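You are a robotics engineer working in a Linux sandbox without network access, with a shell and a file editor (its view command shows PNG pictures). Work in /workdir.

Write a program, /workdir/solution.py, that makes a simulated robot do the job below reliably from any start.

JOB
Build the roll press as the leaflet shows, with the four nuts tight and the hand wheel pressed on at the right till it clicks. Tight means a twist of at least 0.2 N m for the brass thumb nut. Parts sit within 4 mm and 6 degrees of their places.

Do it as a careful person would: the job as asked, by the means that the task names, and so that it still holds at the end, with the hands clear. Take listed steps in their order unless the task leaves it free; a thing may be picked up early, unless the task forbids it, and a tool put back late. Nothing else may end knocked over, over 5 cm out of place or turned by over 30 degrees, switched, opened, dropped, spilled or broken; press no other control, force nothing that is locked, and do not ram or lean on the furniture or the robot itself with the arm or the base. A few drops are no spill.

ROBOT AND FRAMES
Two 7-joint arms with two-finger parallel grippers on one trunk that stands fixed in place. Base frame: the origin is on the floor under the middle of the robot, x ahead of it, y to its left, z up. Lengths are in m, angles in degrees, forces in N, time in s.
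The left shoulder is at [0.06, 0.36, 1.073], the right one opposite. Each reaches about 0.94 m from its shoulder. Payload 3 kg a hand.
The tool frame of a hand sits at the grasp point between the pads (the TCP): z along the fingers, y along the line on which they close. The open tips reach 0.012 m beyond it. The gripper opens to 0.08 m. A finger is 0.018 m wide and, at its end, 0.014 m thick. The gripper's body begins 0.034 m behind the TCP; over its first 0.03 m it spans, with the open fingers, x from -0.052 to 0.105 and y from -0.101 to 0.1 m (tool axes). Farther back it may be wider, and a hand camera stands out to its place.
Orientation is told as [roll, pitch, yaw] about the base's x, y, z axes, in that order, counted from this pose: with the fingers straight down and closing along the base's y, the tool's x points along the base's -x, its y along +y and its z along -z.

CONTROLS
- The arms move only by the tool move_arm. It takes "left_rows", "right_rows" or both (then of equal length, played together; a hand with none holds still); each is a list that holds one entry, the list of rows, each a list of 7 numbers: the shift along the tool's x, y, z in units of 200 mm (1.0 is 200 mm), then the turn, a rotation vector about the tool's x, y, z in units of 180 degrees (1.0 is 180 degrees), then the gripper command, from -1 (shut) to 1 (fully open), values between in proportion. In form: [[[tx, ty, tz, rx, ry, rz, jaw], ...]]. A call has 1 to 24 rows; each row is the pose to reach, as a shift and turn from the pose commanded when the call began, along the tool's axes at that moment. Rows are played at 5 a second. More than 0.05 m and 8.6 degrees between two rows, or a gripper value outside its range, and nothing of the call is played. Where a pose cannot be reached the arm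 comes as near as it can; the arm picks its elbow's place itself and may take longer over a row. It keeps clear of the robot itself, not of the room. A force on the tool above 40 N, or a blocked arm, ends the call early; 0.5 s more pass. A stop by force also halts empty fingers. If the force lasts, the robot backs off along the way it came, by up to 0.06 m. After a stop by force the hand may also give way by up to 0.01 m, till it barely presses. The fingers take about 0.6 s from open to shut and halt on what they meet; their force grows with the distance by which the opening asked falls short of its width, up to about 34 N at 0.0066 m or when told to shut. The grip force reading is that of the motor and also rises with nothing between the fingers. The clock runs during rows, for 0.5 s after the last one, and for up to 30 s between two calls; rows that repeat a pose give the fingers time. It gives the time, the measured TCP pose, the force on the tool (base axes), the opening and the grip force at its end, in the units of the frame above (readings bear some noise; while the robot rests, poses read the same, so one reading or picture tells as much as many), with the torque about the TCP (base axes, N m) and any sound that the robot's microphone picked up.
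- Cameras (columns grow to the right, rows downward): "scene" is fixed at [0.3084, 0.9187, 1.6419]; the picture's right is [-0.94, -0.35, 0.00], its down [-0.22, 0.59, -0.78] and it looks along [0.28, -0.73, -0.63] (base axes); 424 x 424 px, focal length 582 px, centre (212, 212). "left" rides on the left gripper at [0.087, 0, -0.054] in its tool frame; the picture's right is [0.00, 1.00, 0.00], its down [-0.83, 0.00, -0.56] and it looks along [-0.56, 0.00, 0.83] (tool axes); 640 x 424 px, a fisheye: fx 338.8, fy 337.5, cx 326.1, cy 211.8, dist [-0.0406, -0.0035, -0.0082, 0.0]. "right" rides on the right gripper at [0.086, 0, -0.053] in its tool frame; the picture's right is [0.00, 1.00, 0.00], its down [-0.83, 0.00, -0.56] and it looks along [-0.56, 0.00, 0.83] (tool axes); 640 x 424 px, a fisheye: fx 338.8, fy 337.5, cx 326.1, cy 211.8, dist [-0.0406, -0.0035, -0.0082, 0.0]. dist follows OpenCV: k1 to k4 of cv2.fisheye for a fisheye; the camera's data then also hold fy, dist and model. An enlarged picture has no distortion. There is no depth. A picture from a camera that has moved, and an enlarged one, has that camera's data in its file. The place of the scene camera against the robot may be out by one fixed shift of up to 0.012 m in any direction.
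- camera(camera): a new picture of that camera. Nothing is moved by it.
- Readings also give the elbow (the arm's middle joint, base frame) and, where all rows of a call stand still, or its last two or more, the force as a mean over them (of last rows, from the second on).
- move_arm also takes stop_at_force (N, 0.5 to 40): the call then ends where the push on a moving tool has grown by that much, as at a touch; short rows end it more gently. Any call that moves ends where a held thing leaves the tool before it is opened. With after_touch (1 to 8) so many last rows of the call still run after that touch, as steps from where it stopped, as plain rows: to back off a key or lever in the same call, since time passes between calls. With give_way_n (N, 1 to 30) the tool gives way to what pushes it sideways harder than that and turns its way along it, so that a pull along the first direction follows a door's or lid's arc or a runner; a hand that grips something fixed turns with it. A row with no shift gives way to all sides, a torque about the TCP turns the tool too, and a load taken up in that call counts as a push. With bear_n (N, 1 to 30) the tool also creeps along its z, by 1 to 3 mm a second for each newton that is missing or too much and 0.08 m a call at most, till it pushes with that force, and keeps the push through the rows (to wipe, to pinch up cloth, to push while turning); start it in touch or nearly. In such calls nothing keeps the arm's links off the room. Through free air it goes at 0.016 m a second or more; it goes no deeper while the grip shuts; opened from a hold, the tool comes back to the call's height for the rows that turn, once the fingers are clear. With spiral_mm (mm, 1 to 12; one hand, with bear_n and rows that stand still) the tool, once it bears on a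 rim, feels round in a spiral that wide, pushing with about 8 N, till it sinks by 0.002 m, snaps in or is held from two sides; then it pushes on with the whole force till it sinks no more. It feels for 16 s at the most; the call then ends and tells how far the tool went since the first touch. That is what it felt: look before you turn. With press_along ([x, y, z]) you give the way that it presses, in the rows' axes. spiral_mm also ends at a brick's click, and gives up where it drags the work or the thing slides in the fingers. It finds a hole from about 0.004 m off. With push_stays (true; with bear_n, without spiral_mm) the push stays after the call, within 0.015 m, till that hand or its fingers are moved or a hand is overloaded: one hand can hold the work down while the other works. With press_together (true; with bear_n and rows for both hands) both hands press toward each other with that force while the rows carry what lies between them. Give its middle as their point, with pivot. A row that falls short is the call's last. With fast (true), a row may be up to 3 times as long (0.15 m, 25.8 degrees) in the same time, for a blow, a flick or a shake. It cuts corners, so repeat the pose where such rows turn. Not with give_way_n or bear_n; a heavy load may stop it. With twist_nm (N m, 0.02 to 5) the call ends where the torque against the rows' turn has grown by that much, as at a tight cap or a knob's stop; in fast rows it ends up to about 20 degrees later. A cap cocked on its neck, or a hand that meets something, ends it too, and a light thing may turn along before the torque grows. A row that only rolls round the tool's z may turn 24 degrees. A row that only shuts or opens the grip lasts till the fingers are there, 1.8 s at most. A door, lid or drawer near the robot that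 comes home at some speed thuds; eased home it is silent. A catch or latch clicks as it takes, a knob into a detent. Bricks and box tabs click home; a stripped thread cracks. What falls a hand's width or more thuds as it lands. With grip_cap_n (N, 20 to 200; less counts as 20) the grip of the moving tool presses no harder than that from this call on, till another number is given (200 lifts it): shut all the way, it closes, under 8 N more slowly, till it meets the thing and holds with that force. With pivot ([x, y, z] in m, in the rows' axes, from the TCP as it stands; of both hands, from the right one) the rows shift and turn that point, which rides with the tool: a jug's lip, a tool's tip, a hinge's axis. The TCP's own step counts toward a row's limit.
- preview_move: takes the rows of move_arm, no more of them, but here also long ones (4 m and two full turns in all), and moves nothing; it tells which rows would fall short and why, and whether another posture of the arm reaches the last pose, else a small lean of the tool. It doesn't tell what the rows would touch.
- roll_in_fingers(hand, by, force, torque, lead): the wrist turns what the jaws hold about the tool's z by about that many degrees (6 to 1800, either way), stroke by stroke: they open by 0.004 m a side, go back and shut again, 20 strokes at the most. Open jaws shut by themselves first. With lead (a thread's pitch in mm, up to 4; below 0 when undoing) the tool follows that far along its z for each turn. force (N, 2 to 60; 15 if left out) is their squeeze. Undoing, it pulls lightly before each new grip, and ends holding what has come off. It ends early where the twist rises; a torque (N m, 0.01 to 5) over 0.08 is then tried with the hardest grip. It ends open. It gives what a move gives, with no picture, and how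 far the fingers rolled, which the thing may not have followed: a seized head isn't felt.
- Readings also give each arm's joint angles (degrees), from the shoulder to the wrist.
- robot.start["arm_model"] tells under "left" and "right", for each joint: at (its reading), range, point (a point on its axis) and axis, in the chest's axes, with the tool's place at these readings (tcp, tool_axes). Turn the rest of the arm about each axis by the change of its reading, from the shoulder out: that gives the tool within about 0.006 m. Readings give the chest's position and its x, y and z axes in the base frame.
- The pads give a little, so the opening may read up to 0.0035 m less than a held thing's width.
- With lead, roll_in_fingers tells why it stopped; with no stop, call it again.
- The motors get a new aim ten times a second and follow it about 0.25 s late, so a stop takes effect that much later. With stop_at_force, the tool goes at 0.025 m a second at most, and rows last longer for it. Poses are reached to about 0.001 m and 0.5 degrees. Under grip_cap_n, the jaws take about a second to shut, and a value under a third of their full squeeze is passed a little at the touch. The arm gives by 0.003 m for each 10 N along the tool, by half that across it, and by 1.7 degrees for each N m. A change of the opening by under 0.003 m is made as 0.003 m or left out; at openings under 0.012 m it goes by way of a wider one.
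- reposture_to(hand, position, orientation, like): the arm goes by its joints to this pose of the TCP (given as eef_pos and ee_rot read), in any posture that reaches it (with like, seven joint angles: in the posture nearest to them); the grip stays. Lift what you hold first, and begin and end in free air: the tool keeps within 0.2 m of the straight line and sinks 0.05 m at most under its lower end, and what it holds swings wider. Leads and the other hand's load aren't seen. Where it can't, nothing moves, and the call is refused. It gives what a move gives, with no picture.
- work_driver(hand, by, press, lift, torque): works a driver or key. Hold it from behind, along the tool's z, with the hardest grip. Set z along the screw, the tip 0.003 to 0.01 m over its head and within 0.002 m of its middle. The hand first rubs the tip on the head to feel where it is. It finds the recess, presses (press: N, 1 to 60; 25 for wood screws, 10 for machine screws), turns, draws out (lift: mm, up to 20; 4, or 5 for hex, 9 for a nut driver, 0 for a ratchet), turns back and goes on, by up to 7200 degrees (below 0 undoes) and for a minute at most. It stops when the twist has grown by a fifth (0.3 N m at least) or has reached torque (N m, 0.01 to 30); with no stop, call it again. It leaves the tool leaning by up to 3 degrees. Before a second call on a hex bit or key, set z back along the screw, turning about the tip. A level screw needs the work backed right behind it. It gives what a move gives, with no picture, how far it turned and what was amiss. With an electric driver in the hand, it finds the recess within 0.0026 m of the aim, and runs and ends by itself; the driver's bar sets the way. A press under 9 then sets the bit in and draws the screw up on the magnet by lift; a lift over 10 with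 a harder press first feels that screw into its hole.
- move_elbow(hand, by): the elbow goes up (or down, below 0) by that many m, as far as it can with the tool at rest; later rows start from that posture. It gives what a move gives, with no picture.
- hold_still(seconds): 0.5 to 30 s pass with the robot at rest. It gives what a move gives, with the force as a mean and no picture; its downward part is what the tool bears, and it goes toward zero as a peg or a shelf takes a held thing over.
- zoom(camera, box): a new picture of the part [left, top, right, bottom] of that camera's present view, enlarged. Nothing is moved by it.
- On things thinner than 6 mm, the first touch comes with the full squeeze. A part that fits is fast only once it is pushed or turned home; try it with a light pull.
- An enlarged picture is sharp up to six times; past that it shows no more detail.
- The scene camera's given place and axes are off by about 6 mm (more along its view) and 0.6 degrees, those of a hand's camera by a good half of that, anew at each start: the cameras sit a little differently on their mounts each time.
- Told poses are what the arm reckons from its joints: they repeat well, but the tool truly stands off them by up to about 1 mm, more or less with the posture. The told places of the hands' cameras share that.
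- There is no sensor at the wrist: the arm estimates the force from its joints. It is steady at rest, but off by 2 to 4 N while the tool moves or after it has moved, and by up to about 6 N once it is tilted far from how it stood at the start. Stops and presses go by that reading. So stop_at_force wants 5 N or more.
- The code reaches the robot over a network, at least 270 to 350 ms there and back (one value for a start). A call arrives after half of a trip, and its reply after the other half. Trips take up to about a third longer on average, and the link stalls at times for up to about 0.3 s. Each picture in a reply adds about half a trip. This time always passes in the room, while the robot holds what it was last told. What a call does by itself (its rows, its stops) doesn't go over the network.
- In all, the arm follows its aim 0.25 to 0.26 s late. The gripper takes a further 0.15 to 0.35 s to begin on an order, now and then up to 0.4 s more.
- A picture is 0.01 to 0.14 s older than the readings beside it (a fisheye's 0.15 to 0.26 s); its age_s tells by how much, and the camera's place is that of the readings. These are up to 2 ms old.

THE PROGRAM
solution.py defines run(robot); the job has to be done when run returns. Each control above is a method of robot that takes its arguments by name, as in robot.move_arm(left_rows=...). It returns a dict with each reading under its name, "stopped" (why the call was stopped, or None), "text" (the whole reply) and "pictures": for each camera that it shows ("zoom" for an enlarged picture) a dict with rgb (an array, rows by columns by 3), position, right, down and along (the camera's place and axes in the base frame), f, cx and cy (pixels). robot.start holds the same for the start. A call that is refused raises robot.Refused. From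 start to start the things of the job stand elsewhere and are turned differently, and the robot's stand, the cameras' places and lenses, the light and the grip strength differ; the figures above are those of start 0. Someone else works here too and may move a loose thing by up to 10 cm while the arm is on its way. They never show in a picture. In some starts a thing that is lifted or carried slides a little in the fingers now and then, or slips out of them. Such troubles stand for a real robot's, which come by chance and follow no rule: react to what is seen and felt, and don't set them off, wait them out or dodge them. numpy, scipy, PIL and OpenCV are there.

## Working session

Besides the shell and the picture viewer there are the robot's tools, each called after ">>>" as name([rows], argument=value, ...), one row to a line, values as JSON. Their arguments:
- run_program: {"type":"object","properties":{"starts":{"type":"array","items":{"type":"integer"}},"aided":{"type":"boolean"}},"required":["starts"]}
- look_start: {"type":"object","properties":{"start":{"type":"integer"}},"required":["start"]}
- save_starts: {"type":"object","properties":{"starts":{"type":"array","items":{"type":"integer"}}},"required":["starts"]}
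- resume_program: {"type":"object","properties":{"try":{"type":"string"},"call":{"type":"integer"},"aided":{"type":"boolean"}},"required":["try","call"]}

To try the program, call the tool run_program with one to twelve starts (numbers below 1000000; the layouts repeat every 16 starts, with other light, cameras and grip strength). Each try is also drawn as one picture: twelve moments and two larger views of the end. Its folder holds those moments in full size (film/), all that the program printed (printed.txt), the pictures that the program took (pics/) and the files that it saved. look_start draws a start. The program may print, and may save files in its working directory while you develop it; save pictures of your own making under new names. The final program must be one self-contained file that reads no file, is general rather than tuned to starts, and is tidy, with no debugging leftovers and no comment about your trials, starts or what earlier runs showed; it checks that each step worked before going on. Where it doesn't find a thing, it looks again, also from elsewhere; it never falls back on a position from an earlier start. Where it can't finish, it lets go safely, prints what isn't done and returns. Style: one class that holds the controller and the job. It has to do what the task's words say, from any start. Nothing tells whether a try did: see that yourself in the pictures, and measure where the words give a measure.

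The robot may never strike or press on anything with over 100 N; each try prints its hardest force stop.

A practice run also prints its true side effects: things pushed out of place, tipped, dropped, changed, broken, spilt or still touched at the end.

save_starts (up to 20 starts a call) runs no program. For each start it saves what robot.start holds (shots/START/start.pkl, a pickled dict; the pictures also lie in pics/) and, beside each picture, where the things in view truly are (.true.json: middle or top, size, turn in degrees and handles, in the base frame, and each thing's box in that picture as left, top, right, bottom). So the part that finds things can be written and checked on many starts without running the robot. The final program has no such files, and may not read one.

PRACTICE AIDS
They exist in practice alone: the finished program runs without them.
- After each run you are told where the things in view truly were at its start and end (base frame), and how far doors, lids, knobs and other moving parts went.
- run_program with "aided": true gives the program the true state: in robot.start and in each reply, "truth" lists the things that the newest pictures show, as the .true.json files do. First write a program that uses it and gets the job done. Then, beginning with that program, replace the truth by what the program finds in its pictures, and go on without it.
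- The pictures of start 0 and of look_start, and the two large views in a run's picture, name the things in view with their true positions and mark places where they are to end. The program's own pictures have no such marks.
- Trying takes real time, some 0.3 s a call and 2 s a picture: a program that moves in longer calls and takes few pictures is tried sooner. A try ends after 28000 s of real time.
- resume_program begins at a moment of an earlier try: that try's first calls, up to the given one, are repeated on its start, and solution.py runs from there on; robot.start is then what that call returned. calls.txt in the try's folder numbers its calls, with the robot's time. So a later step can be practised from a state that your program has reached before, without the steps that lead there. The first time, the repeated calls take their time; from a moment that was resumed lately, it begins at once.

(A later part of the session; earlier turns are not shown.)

```bash
cd /workdir && wc -l dev/*.py && cat dev/geo.py dev/kit.py
```

```text
    20 dev/an1.py
    18 dev/an2.py
    36 dev/an3.py
    11 dev/an4.py
   215 dev/arm.py
     3 dev/build.py
    18 dev/chk1.py
    22 dev/data.py
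    40 dev/e1.py
    29 dev/ev.py
    34 dev/ev1.py
    29 dev/ev2.py
   324 dev/geo.py
   105 dev/hook.py
   119 dev/kit.py
    13 dev/lay.py
    54 dev/lib0.py
   637 dev/main.py
    12 dev/mk1.py
    10 dev/mont.py
    61 dev/off.py
    19 dev/r_survey.py
   250 dev/see.py
   204 dev/t1.py
  2283 total
"""Builds the hand roll press of the leaflet. Lengths are in m; a pose is a 4 x 4 matrix."""
import functools
import itertools

import cv2
import numpy as np
from scipy import ndimage
from scipy.spatial.transform import Rotation

MM = 0.001
X, Y, Z = np.eye(3)


class Record:
    """A few named values."""

    def __init__(self, **values):
        self.__dict__.update(values)


# ---------------------------------------------------------------- poses

def unit(v):
    return v / (np.linalg.norm(v, axis=-1, keepdims=True) + 1e-12)


def pose(at=(0, 0, 0), axes=np.eye(3)):
    out = np.eye(4)
    out[:3, :3], out[:3, 3] = axes, at
    return out


def turn(vector):
    """The turn by a rotation vector in degrees, as a pose."""
    return pose(axes=Rotation.from_rotvec(np.asarray(vector, float), degrees=True).as_matrix())


def turn_of(frame):
    return Rotation.from_matrix(frame[:3, :3]).as_rotvec(degrees=True)


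def inv(frame):
    return pose(-frame[:3, :3].T @ frame[:3, 3], frame[:3, :3].T)


def carry(frame, points):
    return np.asarray(points) @ frame[:3, :3].T + frame[:3, 3]


def nudge(change):
    """A small change, given as a shift in mm and a turn in degrees."""
    return pose(np.asarray(change[:3]) * MM) @ turn(change[3:6])


def heading(vector):
    return np.degrees(np.arctan2(vector[1], vector[0]))


def wrap(angle, period=360.0):
    return (angle + period / 2) % period - period / 2


# ---------------------------------------------------------------- shapes, given in mm

def box(middle, size, bevel=0.4):
    return Record(middle=np.array(middle) * MM, half=np.array(size) * MM / 2, axis=None, bevel=bevel * MM)


def rod(middle, axis, diameter, length, bevel=0.0):
    half = np.full(3, diameter * MM / 2)
    half[axis] = length * MM / 2
    return Record(middle=np.array(middle) * MM, half=half, axis=axis, bevel=bevel * MM,
                           radius=diameter * MM / 2)


def gap_to(solid, points):
    """Signed distance of points from a solid."""
    off = np.abs(points - solid.middle)
    if solid.axis is None:
        over = off - solid.half
    else:
        across = np.sqrt(np.maximum((off ** 2).sum(-1) - off[..., solid.axis] ** 2, 0))
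        over = np.stack([across - solid.radius, off[..., solid.axis] - solid.half[solid.axis]], -1)
    return np.linalg.norm(np.maximum(over, 0), axis=-1) + np.minimum(over.max(-1), 0)


def hit_depth(solid, eye, rays, shrink=0.0):
    """How many ray lengths from the eye each ray enters the solid; inf for a miss."""
    start, half = eye - solid.middle, solid.half - shrink
    rays = np.where(np.abs(rays) < 1e-9, 1e-9, rays)
    ends = np.stack([(-half - start) / rays, (half - start) / rays])
    near, far = ends.min(0).max(-1), ends.max(0).min(-1)
    if solid.axis is not None:
        flat = np.arange(3) != solid.axis
        a, b = (rays[..., flat] ** 2).sum(-1), rays[..., flat] @ start[flat]
        root = b * b - a * (start[flat] @ start[flat] - (solid.radius - shrink) ** 2)
        width = np.sqrt(np.maximum(root, 0))
        near = np.maximum(near, (-b - width) / a)
        far = np.where(root > 0, np.minimum(far, (-b + width) / a), -np.inf)
    return np.where((near < far) & (near > 0), near, np.inf)


def line(start, end, step):
    """Edge samples (point, direction) along a line."""
    count = max(int(np.linalg.norm(end - start) / step), 2)
    points = start + np.outer((np.arange(count) + 0.5) / count, end - start)
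    return np.hstack([points, np.tile(unit(end - start), (count, 1))])


def circle(middle, axis, radius, step):
    count = max(int(2 * np.pi * radius / step), 16)
    angle = np.arange(count)[:, None] * 2 * np.pi / count
    u, v = np.eye(3)[(axis + 1) % 3], np.eye(3)[(axis + 2) % 3]
    return np.hstack([middle + radius * (np.cos(angle) * u + np.sin(angle) * v), np.cos(angle) * v - np.sin(angle) * u])


def solid_edges(solid, eye, step):
    """Edge samples of one solid as seen from the eye. Well rounded edges count only on the outline."""
    found = []
    if solid.axis is not None:
        along = np.eye(3)[solid.axis]
        half = solid.half[solid.axis]
        to_eye = (eye - solid.middle) * (1 - along)
        cosine = solid.radius / max(np.linalg.norm(to_eye), 1e-6)
        for side in (-1, 1):
            if side * (eye - solid.middle) @ along > half or not solid.bevel:
                found.append(circle(solid.middle + side * half * along, solid.axis, solid.radius - solid.bevel, step))
            else:
                found.append(circle(solid.middle + side * (half - solid.bevel) * along, solid.axis, solid.radius, step))
            if cosine < 1:
                out = cosine * unit(to_eye) + side * np.sqrt(1 - cosine ** 2) * np.cross(along, unit(to_eye))
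                flank, reach = solid.middle + solid.radius * out, (half - solid.bevel) * along
                found.append(line(flank - reach, flank + reach, step))
        return found
    for axis, a, b in itertools.product(range(3), (-1, 1), (-1, 1)):
        along, u, v = np.eye(3)[axis], a * np.eye(3)[(axis + 1) % 3], b * np.eye(3)[(axis + 2) % 3]
        core = solid.middle + (u + v) * (solid.half - solid.bevel)
        facing = sum((eye - core) @ n > solid.bevel for n in (u, v))
        if facing == 0 or (facing == 2 and solid.bevel > MM):
            continue
        out = unit(u + v) if facing == 2 else unit(np.cross(along, eye - core))
        edge = core + solid.bevel * out * np.sign(out @ (u + v))
        reach = along * (solid.half[axis] - solid.bevel)
        found.append(line(edge - reach, edge + reach, step))
    return found


def skin(solids, step=4 * MM):
    """Points spread over the surface of solids."""
    found = []
    for solid in solids:
        ticks = [np.linspace(-half, half, int(np.ceil(2 * half / step)) + 1) for half in solid.half]
        points = np.stack(np.meshgrid(*ticks), -1).reshape(-1, 3)
        points = points[(np.abs(points) > solid.half - 1e-6).any(1)]
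        if solid.axis is not None:
            flat = np.arange(3) != solid.axis
            across = np.linalg.norm(points[:, flat], axis=1, keepdims=True)
            points[:, flat] *= solid.radius / np.maximum(across, solid.radius)
        found.append(points + solid.middle)
    return np.vstack(found)


def shape(solids, grooves=(), marks=(), step=1.5):
    """A thing made of solids, with grooves cut across the first one and further edges (marks) on its faces."""
    marks = list(marks)
    for groove in grooves:
        along = np.eye(3)[groove.axis] * solids[0].half[groove.axis]
        for side in (-1, 1):
            rim = circle(groove.middle + side * along, groove.axis, groove.radius, step * MM)
            marks.append(rim[gap_to(solids[0], rim[:, :3]) < 1e-6])
            lip = groove.middle + side * groove.radius * X
            marks.append(line(lip - along, lip + along, step * MM))
    hulls = [skin([solid], solid.half.max() if solid.axis is None else solid.radius / 2) for solid in solids]
    return Record(solids=solids, grooves=grooves, marks=marks, hulls=hulls, step=step * MM)


def seen_edges(thing, eye):
    """The edge samples of a shape that it does not hide itself."""
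    edges = np.vstack([part for solid in thing.solids for part in solid_edges(solid, eye, thing.step)])
    for groove in thing.grooves:
        edges = edges[gap_to(groove, edges[:, :3]) > 0]
    edges = np.vstack([edges, *thing.marks])
    for solid in thing.solids:
        shrink = max(0.15 * MM, 1.05 * solid.bevel if solid.axis is None else 0)
        rays = edges[:, :3] - eye
        hidden = hit_depth(solid, eye, rays, shrink) < 1
        if solid.axis is not None and solid.bevel:
            hidden &= hit_depth(solid, eye, rays) < 1 - 2 * solid.bevel / np.linalg.norm(rays, axis=1)
        edges = edges[~hidden]
    return edges


# ---------------------------------------------------------------- pictures

def to_pixels(view, points):
    """Pixels of points given in the camera's frame."""
    x, y, z = np.moveaxis(points, -1, 0)
    if view.dist is None:
        scale = 1 / np.maximum(z, 1e-3)
    else:
        radius = np.hypot(x, y) + 1e-12
        angle = np.minimum(np.arctan2(radius, z), 1.5)
        scale = angle * np.polyval([*view.dist[::-1], 1], angle ** 2) / radius
    return np.stack([x * scale, y * scale], -1) * view.focal + view.centre


def to_rays(view, pixels):
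    """Unit rays through pixels, in the camera's frame."""
    flat = (pixels - view.centre) / view.focal
    if view.dist is None:
        return unit(np.concatenate([flat, np.ones_like(flat[..., :1])], -1))
    radius = np.linalg.norm(flat, axis=-1, keepdims=True)
    angle = radius
    for _ in range(6):
        angle = np.minimum(radius / np.polyval([*view.dist[::-1], 1], angle ** 2), 1.5)
    return np.concatenate([unit(flat) * np.sin(angle), np.cos(angle)], -1)


def in_picture(view, pixels, border=2):
    return ((pixels > border) & (pixels < np.array(view.lab.shape[1::-1]) - 1 - border)).all(-1)


def sample(image, pixels):
    flat = pixels.reshape(-1, pixels.shape[-2], 2).astype(np.float32)
    out = cv2.remap(image, flat[..., 0], flat[..., 1], cv2.INTER_LINEAR, borderMode=cv2.BORDER_REPLICATE)
    return out.reshape(pixels.shape[:-1] + image.shape[2:])


def lay_edges(view, thing, frame, covers=()):
    """Points, pixels and pixel normals of a shape's edges. Poses are in the camera's frame."""
    edges = seen_edges(thing, inv(frame)[:3, 3])
    points = carry(frame, edges[:, :3])
    pixels = to_pixels(view, points)
    keep = in_picture(view, pixels, 4) & (points[:, 2] > 0.02)
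    for cover, place in covers:
        eye = inv(place)
        for solid in cover.solids:
            keep &= hit_depth(solid, eye[:3, 3], points @ eye[:3, :3].T, -0.7 * MM) > 1
    along = unit(to_pixels(view, carry(frame, edges[:, :3] + 0.1 * MM * edges[:, 3:])) - pixels)
    return edges[keep, :3], pixels[keep], (along[:, ::-1] * [1, -1])[keep]


def find_edges(view, pixels, normals, reach):
    """The offset of the likeliest colour edge across each sample, and how far to trust it."""
    steps = np.arange(-np.ceil(reach) - 1, np.ceil(reach) + 2)
    across = pixels[:, None] + steps[:, None] * normals[:, None]
    along = normals[:, None, ::-1] * [1, -1]
    profile = sum(sample(view.lab, across + k * along) for k in (-1.5, 0, 1.5)) / 3
    slope = np.linalg.norm(ndimage.gaussian_filter1d(profile, 1.0, axis=1, order=1, mode="nearest"), axis=2)
    before, here, after = slope[:, :-2], slope[:, 1:-1], slope[:, 2:]
    merit = np.where((here >= before) & (here > after), np.sqrt(here) * np.exp(-(steps[1:-1] / reach) ** 2), 0)
    best = np.arange(len(pixels)), merit.argmax(1)
    fine = (before[best] - after[best]) / np.minimum(2 * (before[best] - 2 * here[best] + after[best]), -1e-6)
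    trust = np.clip((here[best] - 0.35) / 1.2, 0, 1) * (merit[best] > 0)
    return steps[1:-1][best[1]] + np.clip(fine, -1, 1), trust


def edge_maps(lab):
    """How strong an edge each pixel has across each of six directions."""
    smooth = cv2.GaussianBlur(lab, (0, 0), 1.2)
    down, right = np.gradient(smooth, axis=(0, 1))
    return np.array([np.linalg.norm(np.cos(angle) * right + np.sin(angle) * down, axis=2) ** 0.5
                     for angle in np.arange(6) * np.pi / 6])


def sweep(view, thing, place, covers, ticks):
    """The numbers, among all mixes of their ticks, that lay a shape on the strongest edges."""
    points, pixels, normals = lay_edges(view, thing, place(np.zeros(len(ticks))), covers)
    spots = pixels
    for axis, values in zip(np.eye(len(ticks)), ticks):
        moves = [to_pixels(view, carry(place(value * axis), points)) - pixels for value in values]
        spots = spots[..., None, :, :] + np.float32(moves)
    column, row = np.moveaxis(np.clip(spots + 0.5, 0, np.array(view.lab.shape[1::-1]) - 1).astype(int), -1, 0)
    facing = np.round(np.arctan2(normals[:, 1], normals[:, 0]) * 6 / np.pi).astype(int) % 6
    strength = view.edges[facing, row, column].sum(-1)
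    return np.array([values[n] for values, n in zip(ticks, np.unravel_index(strength.argmax(), strength.shape))])


def fit_edges(terms, spread, reaches, start=None):
    """Finds the numbers that lay shapes on their edges in pictures.

    A term is (view, shape, the shape's pose in the camera as a function of the numbers, covers). The numbers
    are expected within spread of zero. Reaches are the search widths in mm, round by round. Gives the numbers
    and, for each term's edge samples, how surely (0 to 1) they were found where they should be.
    """
    spread = np.asarray(spread, float)
    numbers = np.zeros(len(spread)) if start is None else np.array(start, float)
    for reach in reaches:
        matches, hits = [], []
        for view, thing, place, covers in terms:
            frame = place(numbers)
            points, pixels, normals = lay_edges(view, thing, frame, covers)
            if len(points) < 8:
                hits.append(np.zeros(1))
                continue
            per_mm = view.focal[0] * MM / np.median(np.linalg.norm(carry(frame, points), axis=1))
            width = max(reach * per_mm, 1.6)
            offsets, trust = find_edges(view, pixels, normals, width)
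            hits.append(trust * (np.abs(offsets) < max(0.5 * per_mm, 1.0)))
            matches.append((view, place, points, pixels + offsets[:, None] * normals, normals, trust, width / 3))
        if not matches:
            break

        def misses(values):
            return np.concatenate([((to_pixels(view, carry(place(values), points)) - aims) * normals).sum(1) / scale
                                   for view, place, points, aims, normals, _, scale in matches])

        miss = misses(numbers)
        slopes = np.stack([misses(numbers + 0.01 * axis) - miss for axis in np.eye(len(numbers))], 1) / 0.01
        trust = np.concatenate([match[5] for match in matches])
        step = np.zeros(len(numbers))
        for _ in range(5):
            weighted = slopes.T * (trust / (1 + (miss + slopes @ step) ** 2))
            step = -np.linalg.solve(weighted @ slopes + np.diag(4 / spread ** 2),
                                    weighted @ miss + 4 * numbers / spread ** 2)
        numbers += step
    return numbers, hits


def best_fit(term, ticks, spread):
    """The better of two edge fits of one shape: from where it is expected, and from the best of a sweep."""
    fits = [fit_edges([term], spread, [2.5, 1.8, 1.2, 1, 1], start) for start in (None, sweep(*term, ticks))]
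    numbers, (hits,) = max(fits, key=lambda fit: fit[1][0].mean())
    return numbers, hits


# ---------------------------------------------------------------- the kit, in mm; a part's frame sits at its middle

DOWN = pose(axes=np.diag([-1.0, 1.0, -1.0]))
POST_TIP = 130 * MM
BASE_HEIGHT = 40 * MM
SLOTS = np.array([[-33, 0, 21], [33, 0, 21]]) * MM
PLAIN, DARK, LIGHT, GOLD, RED, BLUE, YELLOW, FLOOR, GLARE, HIDDEN = range(10)


def ring(middle, axis, diameter):
    return circle(np.array(middle) * MM, axis, diameter * MM / 2, 1.5 * MM)


def spins(axis, step=15):
    return [turn(angle * axis) for angle in range(0, 360, step)]


def grip(tool, width, cost, play=8):
    """A way to hold a part: the tool's pose in the part's frame, and the opening with which to come and go."""
    return Record(tool=tool, width=width * MM, cost=cost, opening=min(width + 2 * play, 80) * MM)


def top_grips(height, width):
    """Grips from above on an upright part."""
    return [grip(pose([0, 0, (height + lift) * MM]) @ DOWN @ turn(pitch * Y), width, 2 * lift)
            for pitch in range(-40, 41, 5) for lift in (0, 3)]


def all_round_grips(facing, width, backs, cost, middle=0.0):
    """Grips from every side that close along one line."""
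    return [grip(pose(middle * MM * Z) @ facing @ spin @ pose(-back * MM * Z), width, cost + back)
            for spin in spins(Y, 10) for back in backs]


def kind(thing, colours, same, rests, grips):
    """A kind of part: how much each colour speaks for it, the turns that leave it the same, its grips, and its
    poses at rest on a table, each with the yaw after which it looks the same again. The first is upright."""
    points = skin(thing.solids)
    rests = [(pose(-carry(turn(rest), points)[:, 2].min() * Z) @ turn(rest), period) for rest, period in rests]
    weights = np.array([colours.get(colour, -1.0) for colour in range(HIDDEN)] + [0.0], np.float32)
    return Record(shape=thing, weights=weights, points=points, same=np.array(same), rests=rests, grips=grips,
                           tools=np.array([np.array(same) @ hold.tool for hold in grips]))


def tipping(kind, frame):
    """By how many degrees a part of a kind is tipped from upright."""
    return np.degrees(np.arccos((frame @ kind.same)[:, 2, 2].max().round(3)))


def block_kind(height, grooved, colours):
    holes = [ring([x, 0, side * height / 2], 2, 10.5) for x in (-27, 27) for side in (-1, 1)]
    grooves = [rod([0, 0, side * height / 2], 1, 13, 20) for side in grooved]
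    same, rests = spins(Z, 180), [(0 * X, 180), (90 * X, 360), (90 * Y, 360), (180 * X, 180)]
    if len(grooved) == 2:
        same, rests = same + [spin @ turn(180 * X) for spin in same], [(rest, 180) for rest, _ in rests[:3]]
    grips = (top_grips(height / 2 - 8, 20) + all_round_grips(DOWN, 20, (4, 10, 24), 50)
             + all_round_grips(turn(90 * X), height, (8, 24), 50) + all_round_grips(turn(90 * Z), 76, (4, 10), 100))
    return kind(shape([box([0, 0, 0], [76, 20, height], 0.7)], grooves, holes), colours, same, rests, grips)


def round_kind(solids, marks, colours, grips):
    same, rests = spins(Z), [(0 * X, 1), (90 * X, 360), (180 * X, 1)]
    if len(solids) == 1:
        same, rests = same + [spin @ turn(180 * X) for spin in same], [(0 * X, 1), (90 * X, 180)]
    return kind(shape(solids, marks=marks), colours, same, rests, grips)


def roll_kind(journals, period):
    same = [spin @ end for spin in spins(Y, 2) for end in spins(Z, period)]
    grips = [grip(turn(side * Z) @ DOWN @ pose(-back * MM * Z) @ turn(pitch * Y), 34, 3 * back, play)
             for side in (-90, 90) for pitch in range(-20, 21, 10) for back, play in ((2, 5), (6, 3.5))]
    return kind(shape([rod([0, 0, 0], 1, 34, 80, 1.0), *journals]), {LIGHT: 1, GLARE: 1, DARK: 0.6, PLAIN: 0.1, YELLOW: 0.1},
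                same, [(0 * X, period)], grips)


KINDS = {
    "saddle": block_kind(28, [1], {DARK: 1, PLAIN: -0.5}),
    "middle": block_kind(35, [-1, 1], {GOLD: 1, GLARE: 0.7, DARK: 0}),
    "cap": block_kind(25, [-1], {LIGHT: 1, GLARE: 1, DARK: 0.5, PLAIN: -0.2}),
    "short roll": roll_kind([rod([0, 0, 0], 1, 11.7, 127, 0.8)], 180),
    "long roll": roll_kind([rod([0, -3.2, 0], 1, 11.7, 133.4, 0.8), rod([0, -78, 0], 1, 8, 17, 0.6)], 360),
    "spring": round_kind([rod([0, 0, 0], 2, 18, 25)], [ring([0, 0, z], 2, 9.2) for z in (-12.5, 12.5)],
                         {RED: 1, GLARE: 0.4, LIGHT: 0, DARK: 0},
                         top_grips(5.5, 18) + all_round_grips(DOWN, 18, (4, 10), 50)),
    "nut": round_kind([rod([0, 0, 2.5], 2, 25.7, 11), rod([0, 0, -5.5], 2, 15.5, 5)],
                      [ring([0, 0, z], 2, 8.7) for z in (-8, 8)], {GOLD: 1, GLARE: 0.9, LIGHT: 0, DARK: 0},
                      top_grips(6.5, 25.7) + all_round_grips(DOWN, 25.7, (4, 8), 50, 2.5)),
    "wheel": round_kind([rod([0, 0, 9], 2, 51.3, 14), rod([0, 0, -7], 2, 23.7, 18)], [ring([0, 0, 16], 2, 22.1)],
                        {DARK: 1, GLARE: 0.5, LIGHT: 0.5, PLAIN: 0}, top_grips(9, 51.3)
                        + all_round_grips(DOWN, 51.3, (0, 6), 50, 9)),
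    "cradle": kind(shape([box([0, 0, 0], [130, 120, 4])], step=2.5), {GOLD: 1, GLARE: 0.3, LIGHT: 0.3, DARK: 0, PLAIN: -0.2},
                   [np.eye(4)], [(0 * X, 90)], []),
}

SKEWS = {**dict.fromkeys(("saddle", "middle", "cap"), list(itertools.product(range(-24, 25, 8), range(-24, 25, 12)))),
         "spring": [(roll, 0) for roll in range(-24, 25, 6)], "nut": [(roll, 0) for roll in range(-12, 13, 6)]}

POSTS = [np.array([x, y, 0]) * MM for x in (-27, 27) for y in (-51.7, 51.7)]
LABEL = np.array([[-57.1, -30, 0], [-43.8, -30, 0], [-43.8, 30, 0], [-57.1, 30, 0]]) * MM
BASE = shape([box([0, 0, -20.35], [119.3, 169.2, 40.7], 4.3)]
             + [rod(post / MM + 62.3 * Z, 2, 7.75, 136, 0.95) for post in POSTS],
             marks=[line(a, b, 2.5 * MM) for a, b in zip(LABEL, np.roll(LABEL, 1, 0))], step=2.5)
POST_POINTS = np.array([post + (POST_TIP - drop * MM) * Z for post in POSTS for drop in (2, 25, 50, 80)])
BASE_POINTS = np.vstack([skin(BASE.solids[:1], 8 * MM), skin(BASE.solids[1:], 6 * MM)])


def steps():
    """The leaflet's steps in their order: each part's kind and its pose on the base."""
    def pair(name, height):
        return [(name, pose([0, post[1], height * MM])) for post in POSTS[:2]]

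    def four(name, height):
        return [(name, pose(post + height * MM * Z)) for post in POSTS[::-1]]

    return [pair("saddle", 14), [("short roll", pose(27.5 * MM * Z))], pair("middle", 45.5),
            [("long roll", pose(62.5 * MM * Z))], pair("cap", 75.5), four("spring", 100.5), four("nut", 128),
            [("wheel", pose([0, -86 * MM, 62.5 * MM]) @ turn(90 * X))]]
```

```bash
cd /workdir && cat dev/arm.py dev/hook.py dev/build.py dev/r_survey.py
```

```text
# ---------------------------------------------------------------- the arms

SIDES = {"left": 1, "right": -1}
SHOULDERS = {hand: np.array([0.06, side * 0.36, 1.073]) for hand, side in SIDES.items()}
PALM = [box([0, 0, -64], [44, 204, 60]), box([0, 0, -85], [60, 130, 50]), box([-40, 0, -72.5], [24, 40, 39]),
        box([52.5, 0, -86.5], [55, 14, 43]), box([89.5, 0, -64.5], [35, 30, 35]), box([0, 50, -130], [66, 90, 44]),
        rod([0, 0, -195], 2, 90, 190)]
WRIST = [rod([0, 38, 0], 1, 104, 176), box([44, 0, -5], [88, 90, 110])]
FOREARM = [box([0, 88, -95], [80, 60, 150]), rod([0, 0, -270], 2, 120, 220)]


@functools.lru_cache(64)
def gripper(opening):
    """The solids of a hand in the tool's frame."""
    links = (7.25, 1.5, [18, 14.5, 21]), (14.5, -15.5, [20, 15, 13]), (20.5, -29, [22, 13, 14])
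    return [box([0, side * (opening / MM / 2 + out), z], size) for side in (-1, 1) for out, z, size in links] + PALM


def gripper_cover(opening):
    """What of a hand blocks the view of its own camera."""
    links = (9, 1.5, [20, 18, 23]), (22, -28, [26, 30, 40])
    return shape([box([0, side * (opening / MM / 2 + out), z], size) for side in (-1, 1) for out, z, size in links]
                 + [box([0, 0, -47], [46, 204, 26])])


def tool_pose(at, yaw=0.0, lean=(0.0, 0.0)):
    """A tool pose from its yaw and the rotation vector (x, y) that leans it."""
    return pose(at) @ turn([*lean, 0]) @ turn(yaw * Z) @ DOWN


def dot(a, b):
    return (a * b).sum(-1)


def spare_reach(hand, tools):
    """How much farther the arm could stretch at these tool poses."""
    flange = tools[..., :3, 3] - 0.207 * tools[..., :3, 2] - SHOULDERS[hand]
    along = dot(flange, tools[..., :3, 2])
    return 0.7193 - np.hypot(along, np.sqrt(dot(flange, flange) - along ** 2) - 0.088)


def within_reach(hand, tool, spare):
    """The tool pose, drawn toward the shoulder as far as is needed to spare some reach."""
    tool = tool.copy()
    while spare_reach(hand, tool) < spare:
        tool[:3, 3] += 2 * MM * unit(SHOULDERS[hand] - tool[:3, 3] + 0.207 * tool[:3, 2])
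    return tool


def forearm_of(hand, tools):
    """The wrist's place and the forearm's direction at these tool poses, when the elbow is up."""
    axis = tools[..., :3, 2]
    flange = tools[..., :3, 3] - 0.207 * axis - SHOULDERS[hand]
    forearm = unit(flange * [1, 1, 0])
    for _ in range(2):
        wrist = flange - 0.088 * unit(forearm - dot(forearm, axis)[..., None] * axis)
        span = np.linalg.norm(wrist, axis=-1)
        sag = np.arccos(np.clip((span ** 2 + 0.3928 ** 2 - 0.3266 ** 2) / (2 * 0.3928 * span), -1, 1)) + 0.21
        pitch = (np.arcsin(wrist[..., 2] / span) - sag)[..., None]
        forearm = np.cos(pitch) * unit(wrist * [1, 1, 0]) + np.sin(pitch) * Z
    return wrist + SHOULDERS[hand], forearm


def wrist_angles(hand, tools):
    """The wrist's bend, and its roll from the middle of its range."""
    _, forearm = forearm_of(hand, tools)
    roll = np.degrees(np.arctan2(-dot(forearm, tools[..., :3, 1]), -dot(forearm, tools[..., :3, 0])))
    return np.degrees(np.arccos(np.clip(dot(forearm, tools[..., :3, 2]), -1, 1))), wrap(roll + 45 * SIDES[hand])


def limbs(hand, tools, opening):
    """Hand, wrist and forearm at tool poses: the solids of each, with their frames. The arms are mirror images."""
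    wrist, forearm = forearm_of(hand, tools)
    across = unit(np.cross(tools[..., :3, 2], forearm))
    frames = [tools.copy(), tools.copy(), tools.copy()]
    for frame, along in zip(frames[1:], (tools[..., :3, 2], forearm)):
        frame[..., :3, :] = np.stack([np.cross(across, along), across, along, wrist], -1)
    return [(solids, frame * [1, SIDES[hand], 1, 1]) for solids, frame in zip((gripper(opening), WRIST, FOREARM), frames)]


def tool_numbers(hand, tool):
    """Place, yaw (as the wrist gets there) and lean of a tool pose."""
    axis = np.cross(-Z, tool[:3, 2])
    lean = unit(axis) * np.degrees(np.arctan2(np.linalg.norm(axis), -tool[2, 2]))
    rough = heading(tool[:3, 3] - SHOULDERS[hand]) - 45 * SIDES[hand] + wrist_angles(hand, tool)[1]
    yaw = rough + wrap(heading((turn(-lean) @ tool @ DOWN)[:3, 0]) - rough)
    return np.array([*tool[:3, 3], yaw, *lean[:2]])


def between(start, end, step):
    """The tool's numbers from after the start up to the end, in steps that a row may take."""
    change = end - start
    count = int(max(np.linalg.norm(change[:3]) / step, (abs(change[3]) + np.linalg.norm(change[4:])) / 7.5)) + 1
    return np.linspace(start, end, count + 1)[1:]


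def pose_of(numbers):
    return tool_pose(numbers[:3], numbers[3], numbers[4:])


def strain(hand, tools):
    """How awkward tool poses are for an arm; inf where it cannot take them."""
    spare, (bend, roll) = spare_reach(hand, tools) / MM, wrist_angles(hand, tools)
    lean = np.degrees(np.arccos(np.clip(-tools[..., 2, 2], -1, 1)))
    cost = (0.4 * lean + np.maximum(25 - spare, 0) + 1.5 * np.maximum(30 - bend, 0)
            + 0.02 * np.abs(roll) + 0.7 * np.maximum(np.abs(roll) - 120, 0))
    return np.where((spare > 2) & (np.abs(roll) < 150) & (lean < 95), cost, np.inf)


def lowest(bodies):
    """The height of the lowest point of bodies, which are solids with their frame or frames."""
    return np.min([frames[..., 2, 3] + frames[..., 2, :3] @ solid.middle - np.abs(frames[..., 2, :3]) @ solid.half
                   for solids, frames in bodies for solid in solids], 0)


def least_gaps(bodies, points):
    """The room between bodies and a few points, for many frames at once."""
    gaps = []
    for solids, frames in bodies:
        local = (points - frames[:, None, :3, 3]) @ frames[:, :3, :3]
        gaps += [gap_to(solid, local).min(1) for solid in solids]
    return np.min(gaps, 0)


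def clearances(bodies, points, way, lengths):
    """The room between bodies and points, as the bodies go each of the lengths along a way."""
    room = np.full(len(lengths), 0.02)
    for solids, frame in bodies:
        local, step = carry(inv(frame), points), frame[:3, :3].T @ way
        for solid in solids:
            middle, half = solid.middle + step * lengths[-1] / 2, solid.half + np.abs(step) * lengths[-1] / 2
            near = local[(np.abs(local - middle) < half + 0.01).all(1)]
            if len(near):
                room = np.minimum(room, gap_to(solid, near - lengths[:, None, None] * step).min(1))
    return room


def height_over(bodies, points, margin):
    """How far bodies must rise to pass over all points."""
    rise = 0.0
    for solids, frame in bodies:
        for solid in solids:
            middle, half = carry(frame, solid.middle), np.abs(frame[:3, :3]) @ solid.half + margin
            under = points[(np.abs(points[:, :2] - middle[:2]) < half[:2]).all(1)]
            down = np.where(np.abs(frame[2, :3]) < 1e-6, 1e-6, -frame[2, :3])
            ends = [(solid.middle + side * (solid.half + margin) - carry(inv(frame), under)) / down for side in (-1, 1)]
            enters, leaves = np.minimum(*ends).max(1), np.maximum(*ends).min(1)
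            rise = max(rise, leaves[enters < leaves].max(initial=0))
    return rise


# ---------------------------------------------------------------- choosing grips

APPROACH = 65 * MM
STAND_OFF = 16 * MM


class Station:
    """All the ways in which a hand can hold a part at one pose. Their room is checked only when asked for.

    A skew (roll, yaw) sets the open hand askew, so that its fingers turn the part into line as they close.
    """

    def __init__(self, hand, kind, frame, extra, check, skews=((0, 0),)):
        self.hand, self.kind, self.frame, self.check = hand, kind, frame, check
        self.tools = np.concatenate([slide(frame, [0, 0, 0, yaw]) @ kind.tools @ turn(roll * X)
                                     for roll, yaw in skews], 1)
        self.costs = strain(hand, self.tools) + np.repeat(np.abs(skews) @ [2.5, 1.2], len(kind.same))
        for hold, tools, costs in zip(kind.grips, self.tools, self.costs):
            able = np.isfinite(costs)
            if able.any():
                costs[able] += extra(hold, tools[able])
        self.least = self.costs.min(1)
        self.known = {}

    def best(self, number):
        """The cheapest tool pose for one grip, with its cost and what the check found."""
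        if number not in self.known:
            best = Record(cost=np.inf)
            for way in np.argsort(self.costs[number])[:30]:
                if self.costs[number, way] >= best.cost:
                    break
                tool = self.tools[number, way]
                penalty, detail = self.check(self.kind.grips[number], tool)
                if self.costs[number, way] + penalty < best.cost:
                    best = Record(cost=self.costs[number, way] + penalty, tool=tool, detail=detail,
                                           frame=self.frame @ self.kind.same[way % len(self.kind.same)])
            self.known[number] = best
        return self.known[number]


def grip_bounds(source, target):
    return source.least + target.least + [hold.cost for hold in source.kind.grips]


def cheapest_move(source, target, ceiling=np.inf):
    """The best grip with which one hand takes a part from one station to another, if any costs under the ceiling."""
    bounds, best = grip_bounds(source, target), None
    for number in np.argsort(bounds)[:40]:
        hold = source.kind.grips[number]
        if bounds[number] >= ceiling:
            break
        if source.best(number).cost < ceiling:
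            cost = hold.cost + source.best(number).cost + target.best(number).cost
            if cost < ceiling:
                ceiling = cost
                best = Record(cost=cost, hand=source.hand, grip=hold, pick=source.best(number),
                                       place=target.best(number))
    return best


def crowding(room):
    return np.inf if room < -1.5 * MM else 3 * max(6 - room / MM, 0)


# ================================================================ dev only
import pickle, time, sys, traceback
np.set_printoptions(suppress=True, precision=2, linewidth=250)


class Counter:
    def __init__(s, robot):
        s._r = robot; s.truth = None; s.n = 0; s.start = robot.start; s.Refused = robot.Refused

    def __getattr__(s, k):
        f = getattr(s._r, k)
        def g(**kw):
            s.n += 1
            r = f(**kw)
            s.truth = r.get("truth") if k in ("camera", "zoom") else None
            return r
        return g


def nums(hand, t):
    n = tool_numbers(hand, t); return " ".join(f"{v*1000:.1f}" for v in n[:3]) + " " + " ".join(f"{v:.0f}" for v in n[3:])


def ptxt(p):
    return f"{p.name[:4]}/{p.rest}({p.pose[0,3]*1000:.0f},{p.pose[1,3]*1000:.0f},{heading(p.pose[:3,0]):.0f}) s{p.share:.2f} f{p.fill:.2f}"


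class Dev(PressBuilder):
    def __init__(s, robot):
        s.logf = open("log.txt", "w"); s.npic = 0; s.t0 = time.time()
        super().__init__(Counter(robot))

    def log(s, *a):
        print(*a, file=s.logf, flush=True)

    def tell(s, text):
        s.log("!!", text)

    def order(s, hand, control, /, **kw):
        before = s.aim[hand]
        r = super().order(hand, control, **kw)
        f = sys._getframe(1); names = []
        while f and len(names) < 3:
            if f.f_code.co_name not in ("play", "move", "shift", "order"): names.append(f.f_code.co_name)
            f = f.f_back
        err = ""
        if control == "move_arm":
            row = np.array(kw[hand + "_rows"][0][-1]); want = before @ pose(row[:3] * 0.2) @ turn(row[3:6] * 180)
            err = f"e{(s.tool(hand) - want)[:3, 3] * 1000} {np.linalg.norm(turn_of(inv(want) @ s.tool(hand))):.1f}"
        extra = {k: v for k, v in r.items() if k not in STD and "joints allow" not in k and "mean force" not in k and "stops so far" not in k}
        s.log(f"  #{s.robot.n} t{r['t']} {hand[0]} {names[0]}<{names[1]} {nums(hand, s.tool(hand))} {err} F{np.array(r[hand+'_contact_force'])} w{s.width(hand)*1000:.1f} q{np.round(r[hand+'_joint angles']).astype(int)}", (r["stopped"] or "")[:110], extra or "")
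        return r

    def picture(s, hand, of=None):
        v = super().picture(hand, of)
        s.npic += 1
        why = sys._getframe(1).f_code.co_name
        d = {k: x for k, x in v.__dict__.items() if k not in ("lab", "rgb", "edges")}
        d.update(png=cv2.imencode(".png", v.rgb[:, :, ::-1])[1], base=s.base.get(hand), built=list(s.built), table=s.table, why=why,
                 held=s.held[hand] and (s.held[hand].name, s.held[hand].pose), mount=s.mount[hand], truth=s.robot.truth)
        pickle.dump(d, open(f"p{s.npic:03d}_{why}.pkl", "wb"))
        s.log(f"  #{s.robot.n} pic {s.npic} {why}")
        return v

    def note_parts(s, view, around=None):
        t = time.process_time(); old = list(s.loose)
        super().note_parts(view, around)
        s.log(f"  saw[{time.process_time()-t:.1f}s]", "; ".join(ptxt(p) for p in s.loose if p.fresh), "| n", len(old), "->", len(s.loose))

    def calibrate(s, hand, guess):
        b = super().calibrate(hand, guess)
        s.log("cal", hand, "guess", guess[:3, 3] * 1000, "base", b[:3, 3] * 1000, round(heading(b[:3, 0]), 2), "fix", s.fix[hand][:3, 3] * 1000, turn_of(s.fix[hand]))
        return b

    def plan(s, name, goals):
        t = time.process_time(); m = super().plan(name, goals)
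        s.log(f" plan[{time.process_time()-t:.1f}s] {name}", m and f"{m.hand} c{m.cost:.0f} w{m.grip.width*1000:.0f} pick {nums(m.hand, m.pick.tool)} -> {'TABLE' if m.goal is None else 'press'} {nums(m.hand, m.place.tool)}")
        return m

    def check_hold(s, hand):
        old = s.held[hand].pose
        super().check_hold(hand)
        d = s.held[hand].pose @ inv(old)
        s.log("  hold", s.held[hand].name, d[:3, 3] * 1000, turn_of(d))

    def seen_at(s, view, name, goal):
        r = super().seen_at(view, name, goal); s.log("  seen", name, round(r[0], 2), r[1]); return r

    def snapshot(s, tag):
        d = {k: v for k, v in s.__dict__.items() if k not in ("robot", "logf", "read", "lens")}
        d["lens"] = {h: Record(**{k: x for k, x in v.__dict__.items() if k not in ("lab", "rgb", "edges")}) for h, v in s.lens.items()}
        pickle.dump(d, open(f"state_{s.robot.n:04d}_{tag}.pkl", "wb"))

    def fit_one(s, name, goals):
        s.log(f"== {name} #{s.robot.n} t{s.read['t']} real{time.time()-s.t0:.0f}"); s.snapshot(name[:4])
        return super().fit_one(name, goals)

    def tighten(s, goal):
        s.log(f"== tighten #{s.robot.n} t{s.read['t']} real{time.time()-s.t0:.0f}"); s.snapshot("tight")
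        return super().tighten(goal)


STD = {'stopped', 'text', 't', 'chest position', 'chest axes', 'pictures', 'truth'} | {h + k for h in SIDES for k in ('_eef_pos', '_ee_rot', '_contact_force', '_wrist_torque', '_grip_width', '_grasp_force', '_joint angles', '_elbow')}
import sys
parts=['geo','kit','see','arm','main']+sys.argv[1:]
open('/workdir/solution.py','w').write(''.join(open(f'/workdir/dev/{p}.py').read() for p in parts))


def run(robot):
    d = Dev(robot)
    try:
        d.survey(); d.snapshot("surveyed")
        for name in ("short roll", "long roll", "saddle", "cap", "middle", "nut", "spring", "wheel"):
            p = next((p for p in d.loose if p.name == name), None)
            if p is None: continue
            h = d.nearer_hand(p.pose[:3, 3]); st = d.table_station(h, name, p.pose, p)
            g = int(np.argmin(st.least + [g.cost for g in st.kind.grips])); b = st.best(g)
            if not np.isfinite(b.cost): d.log("no pick", name); continue
            d.take_turn(h); d.jaw[h] = st.kind.grips[g].opening
            d.travel(h, b.tool @ pose(-APPROACH * Z), settle=3 if name != "wheel" else 0)
            if name == "wheel": d.picture(h); d.picture(h)
            d.note_parts(d.picture(h), p.pose[:3, 3])
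        d.untwist("left") if d.park("left") is None else 0
    except Exception:
        d.log(traceback.format_exc()); print("error")
```

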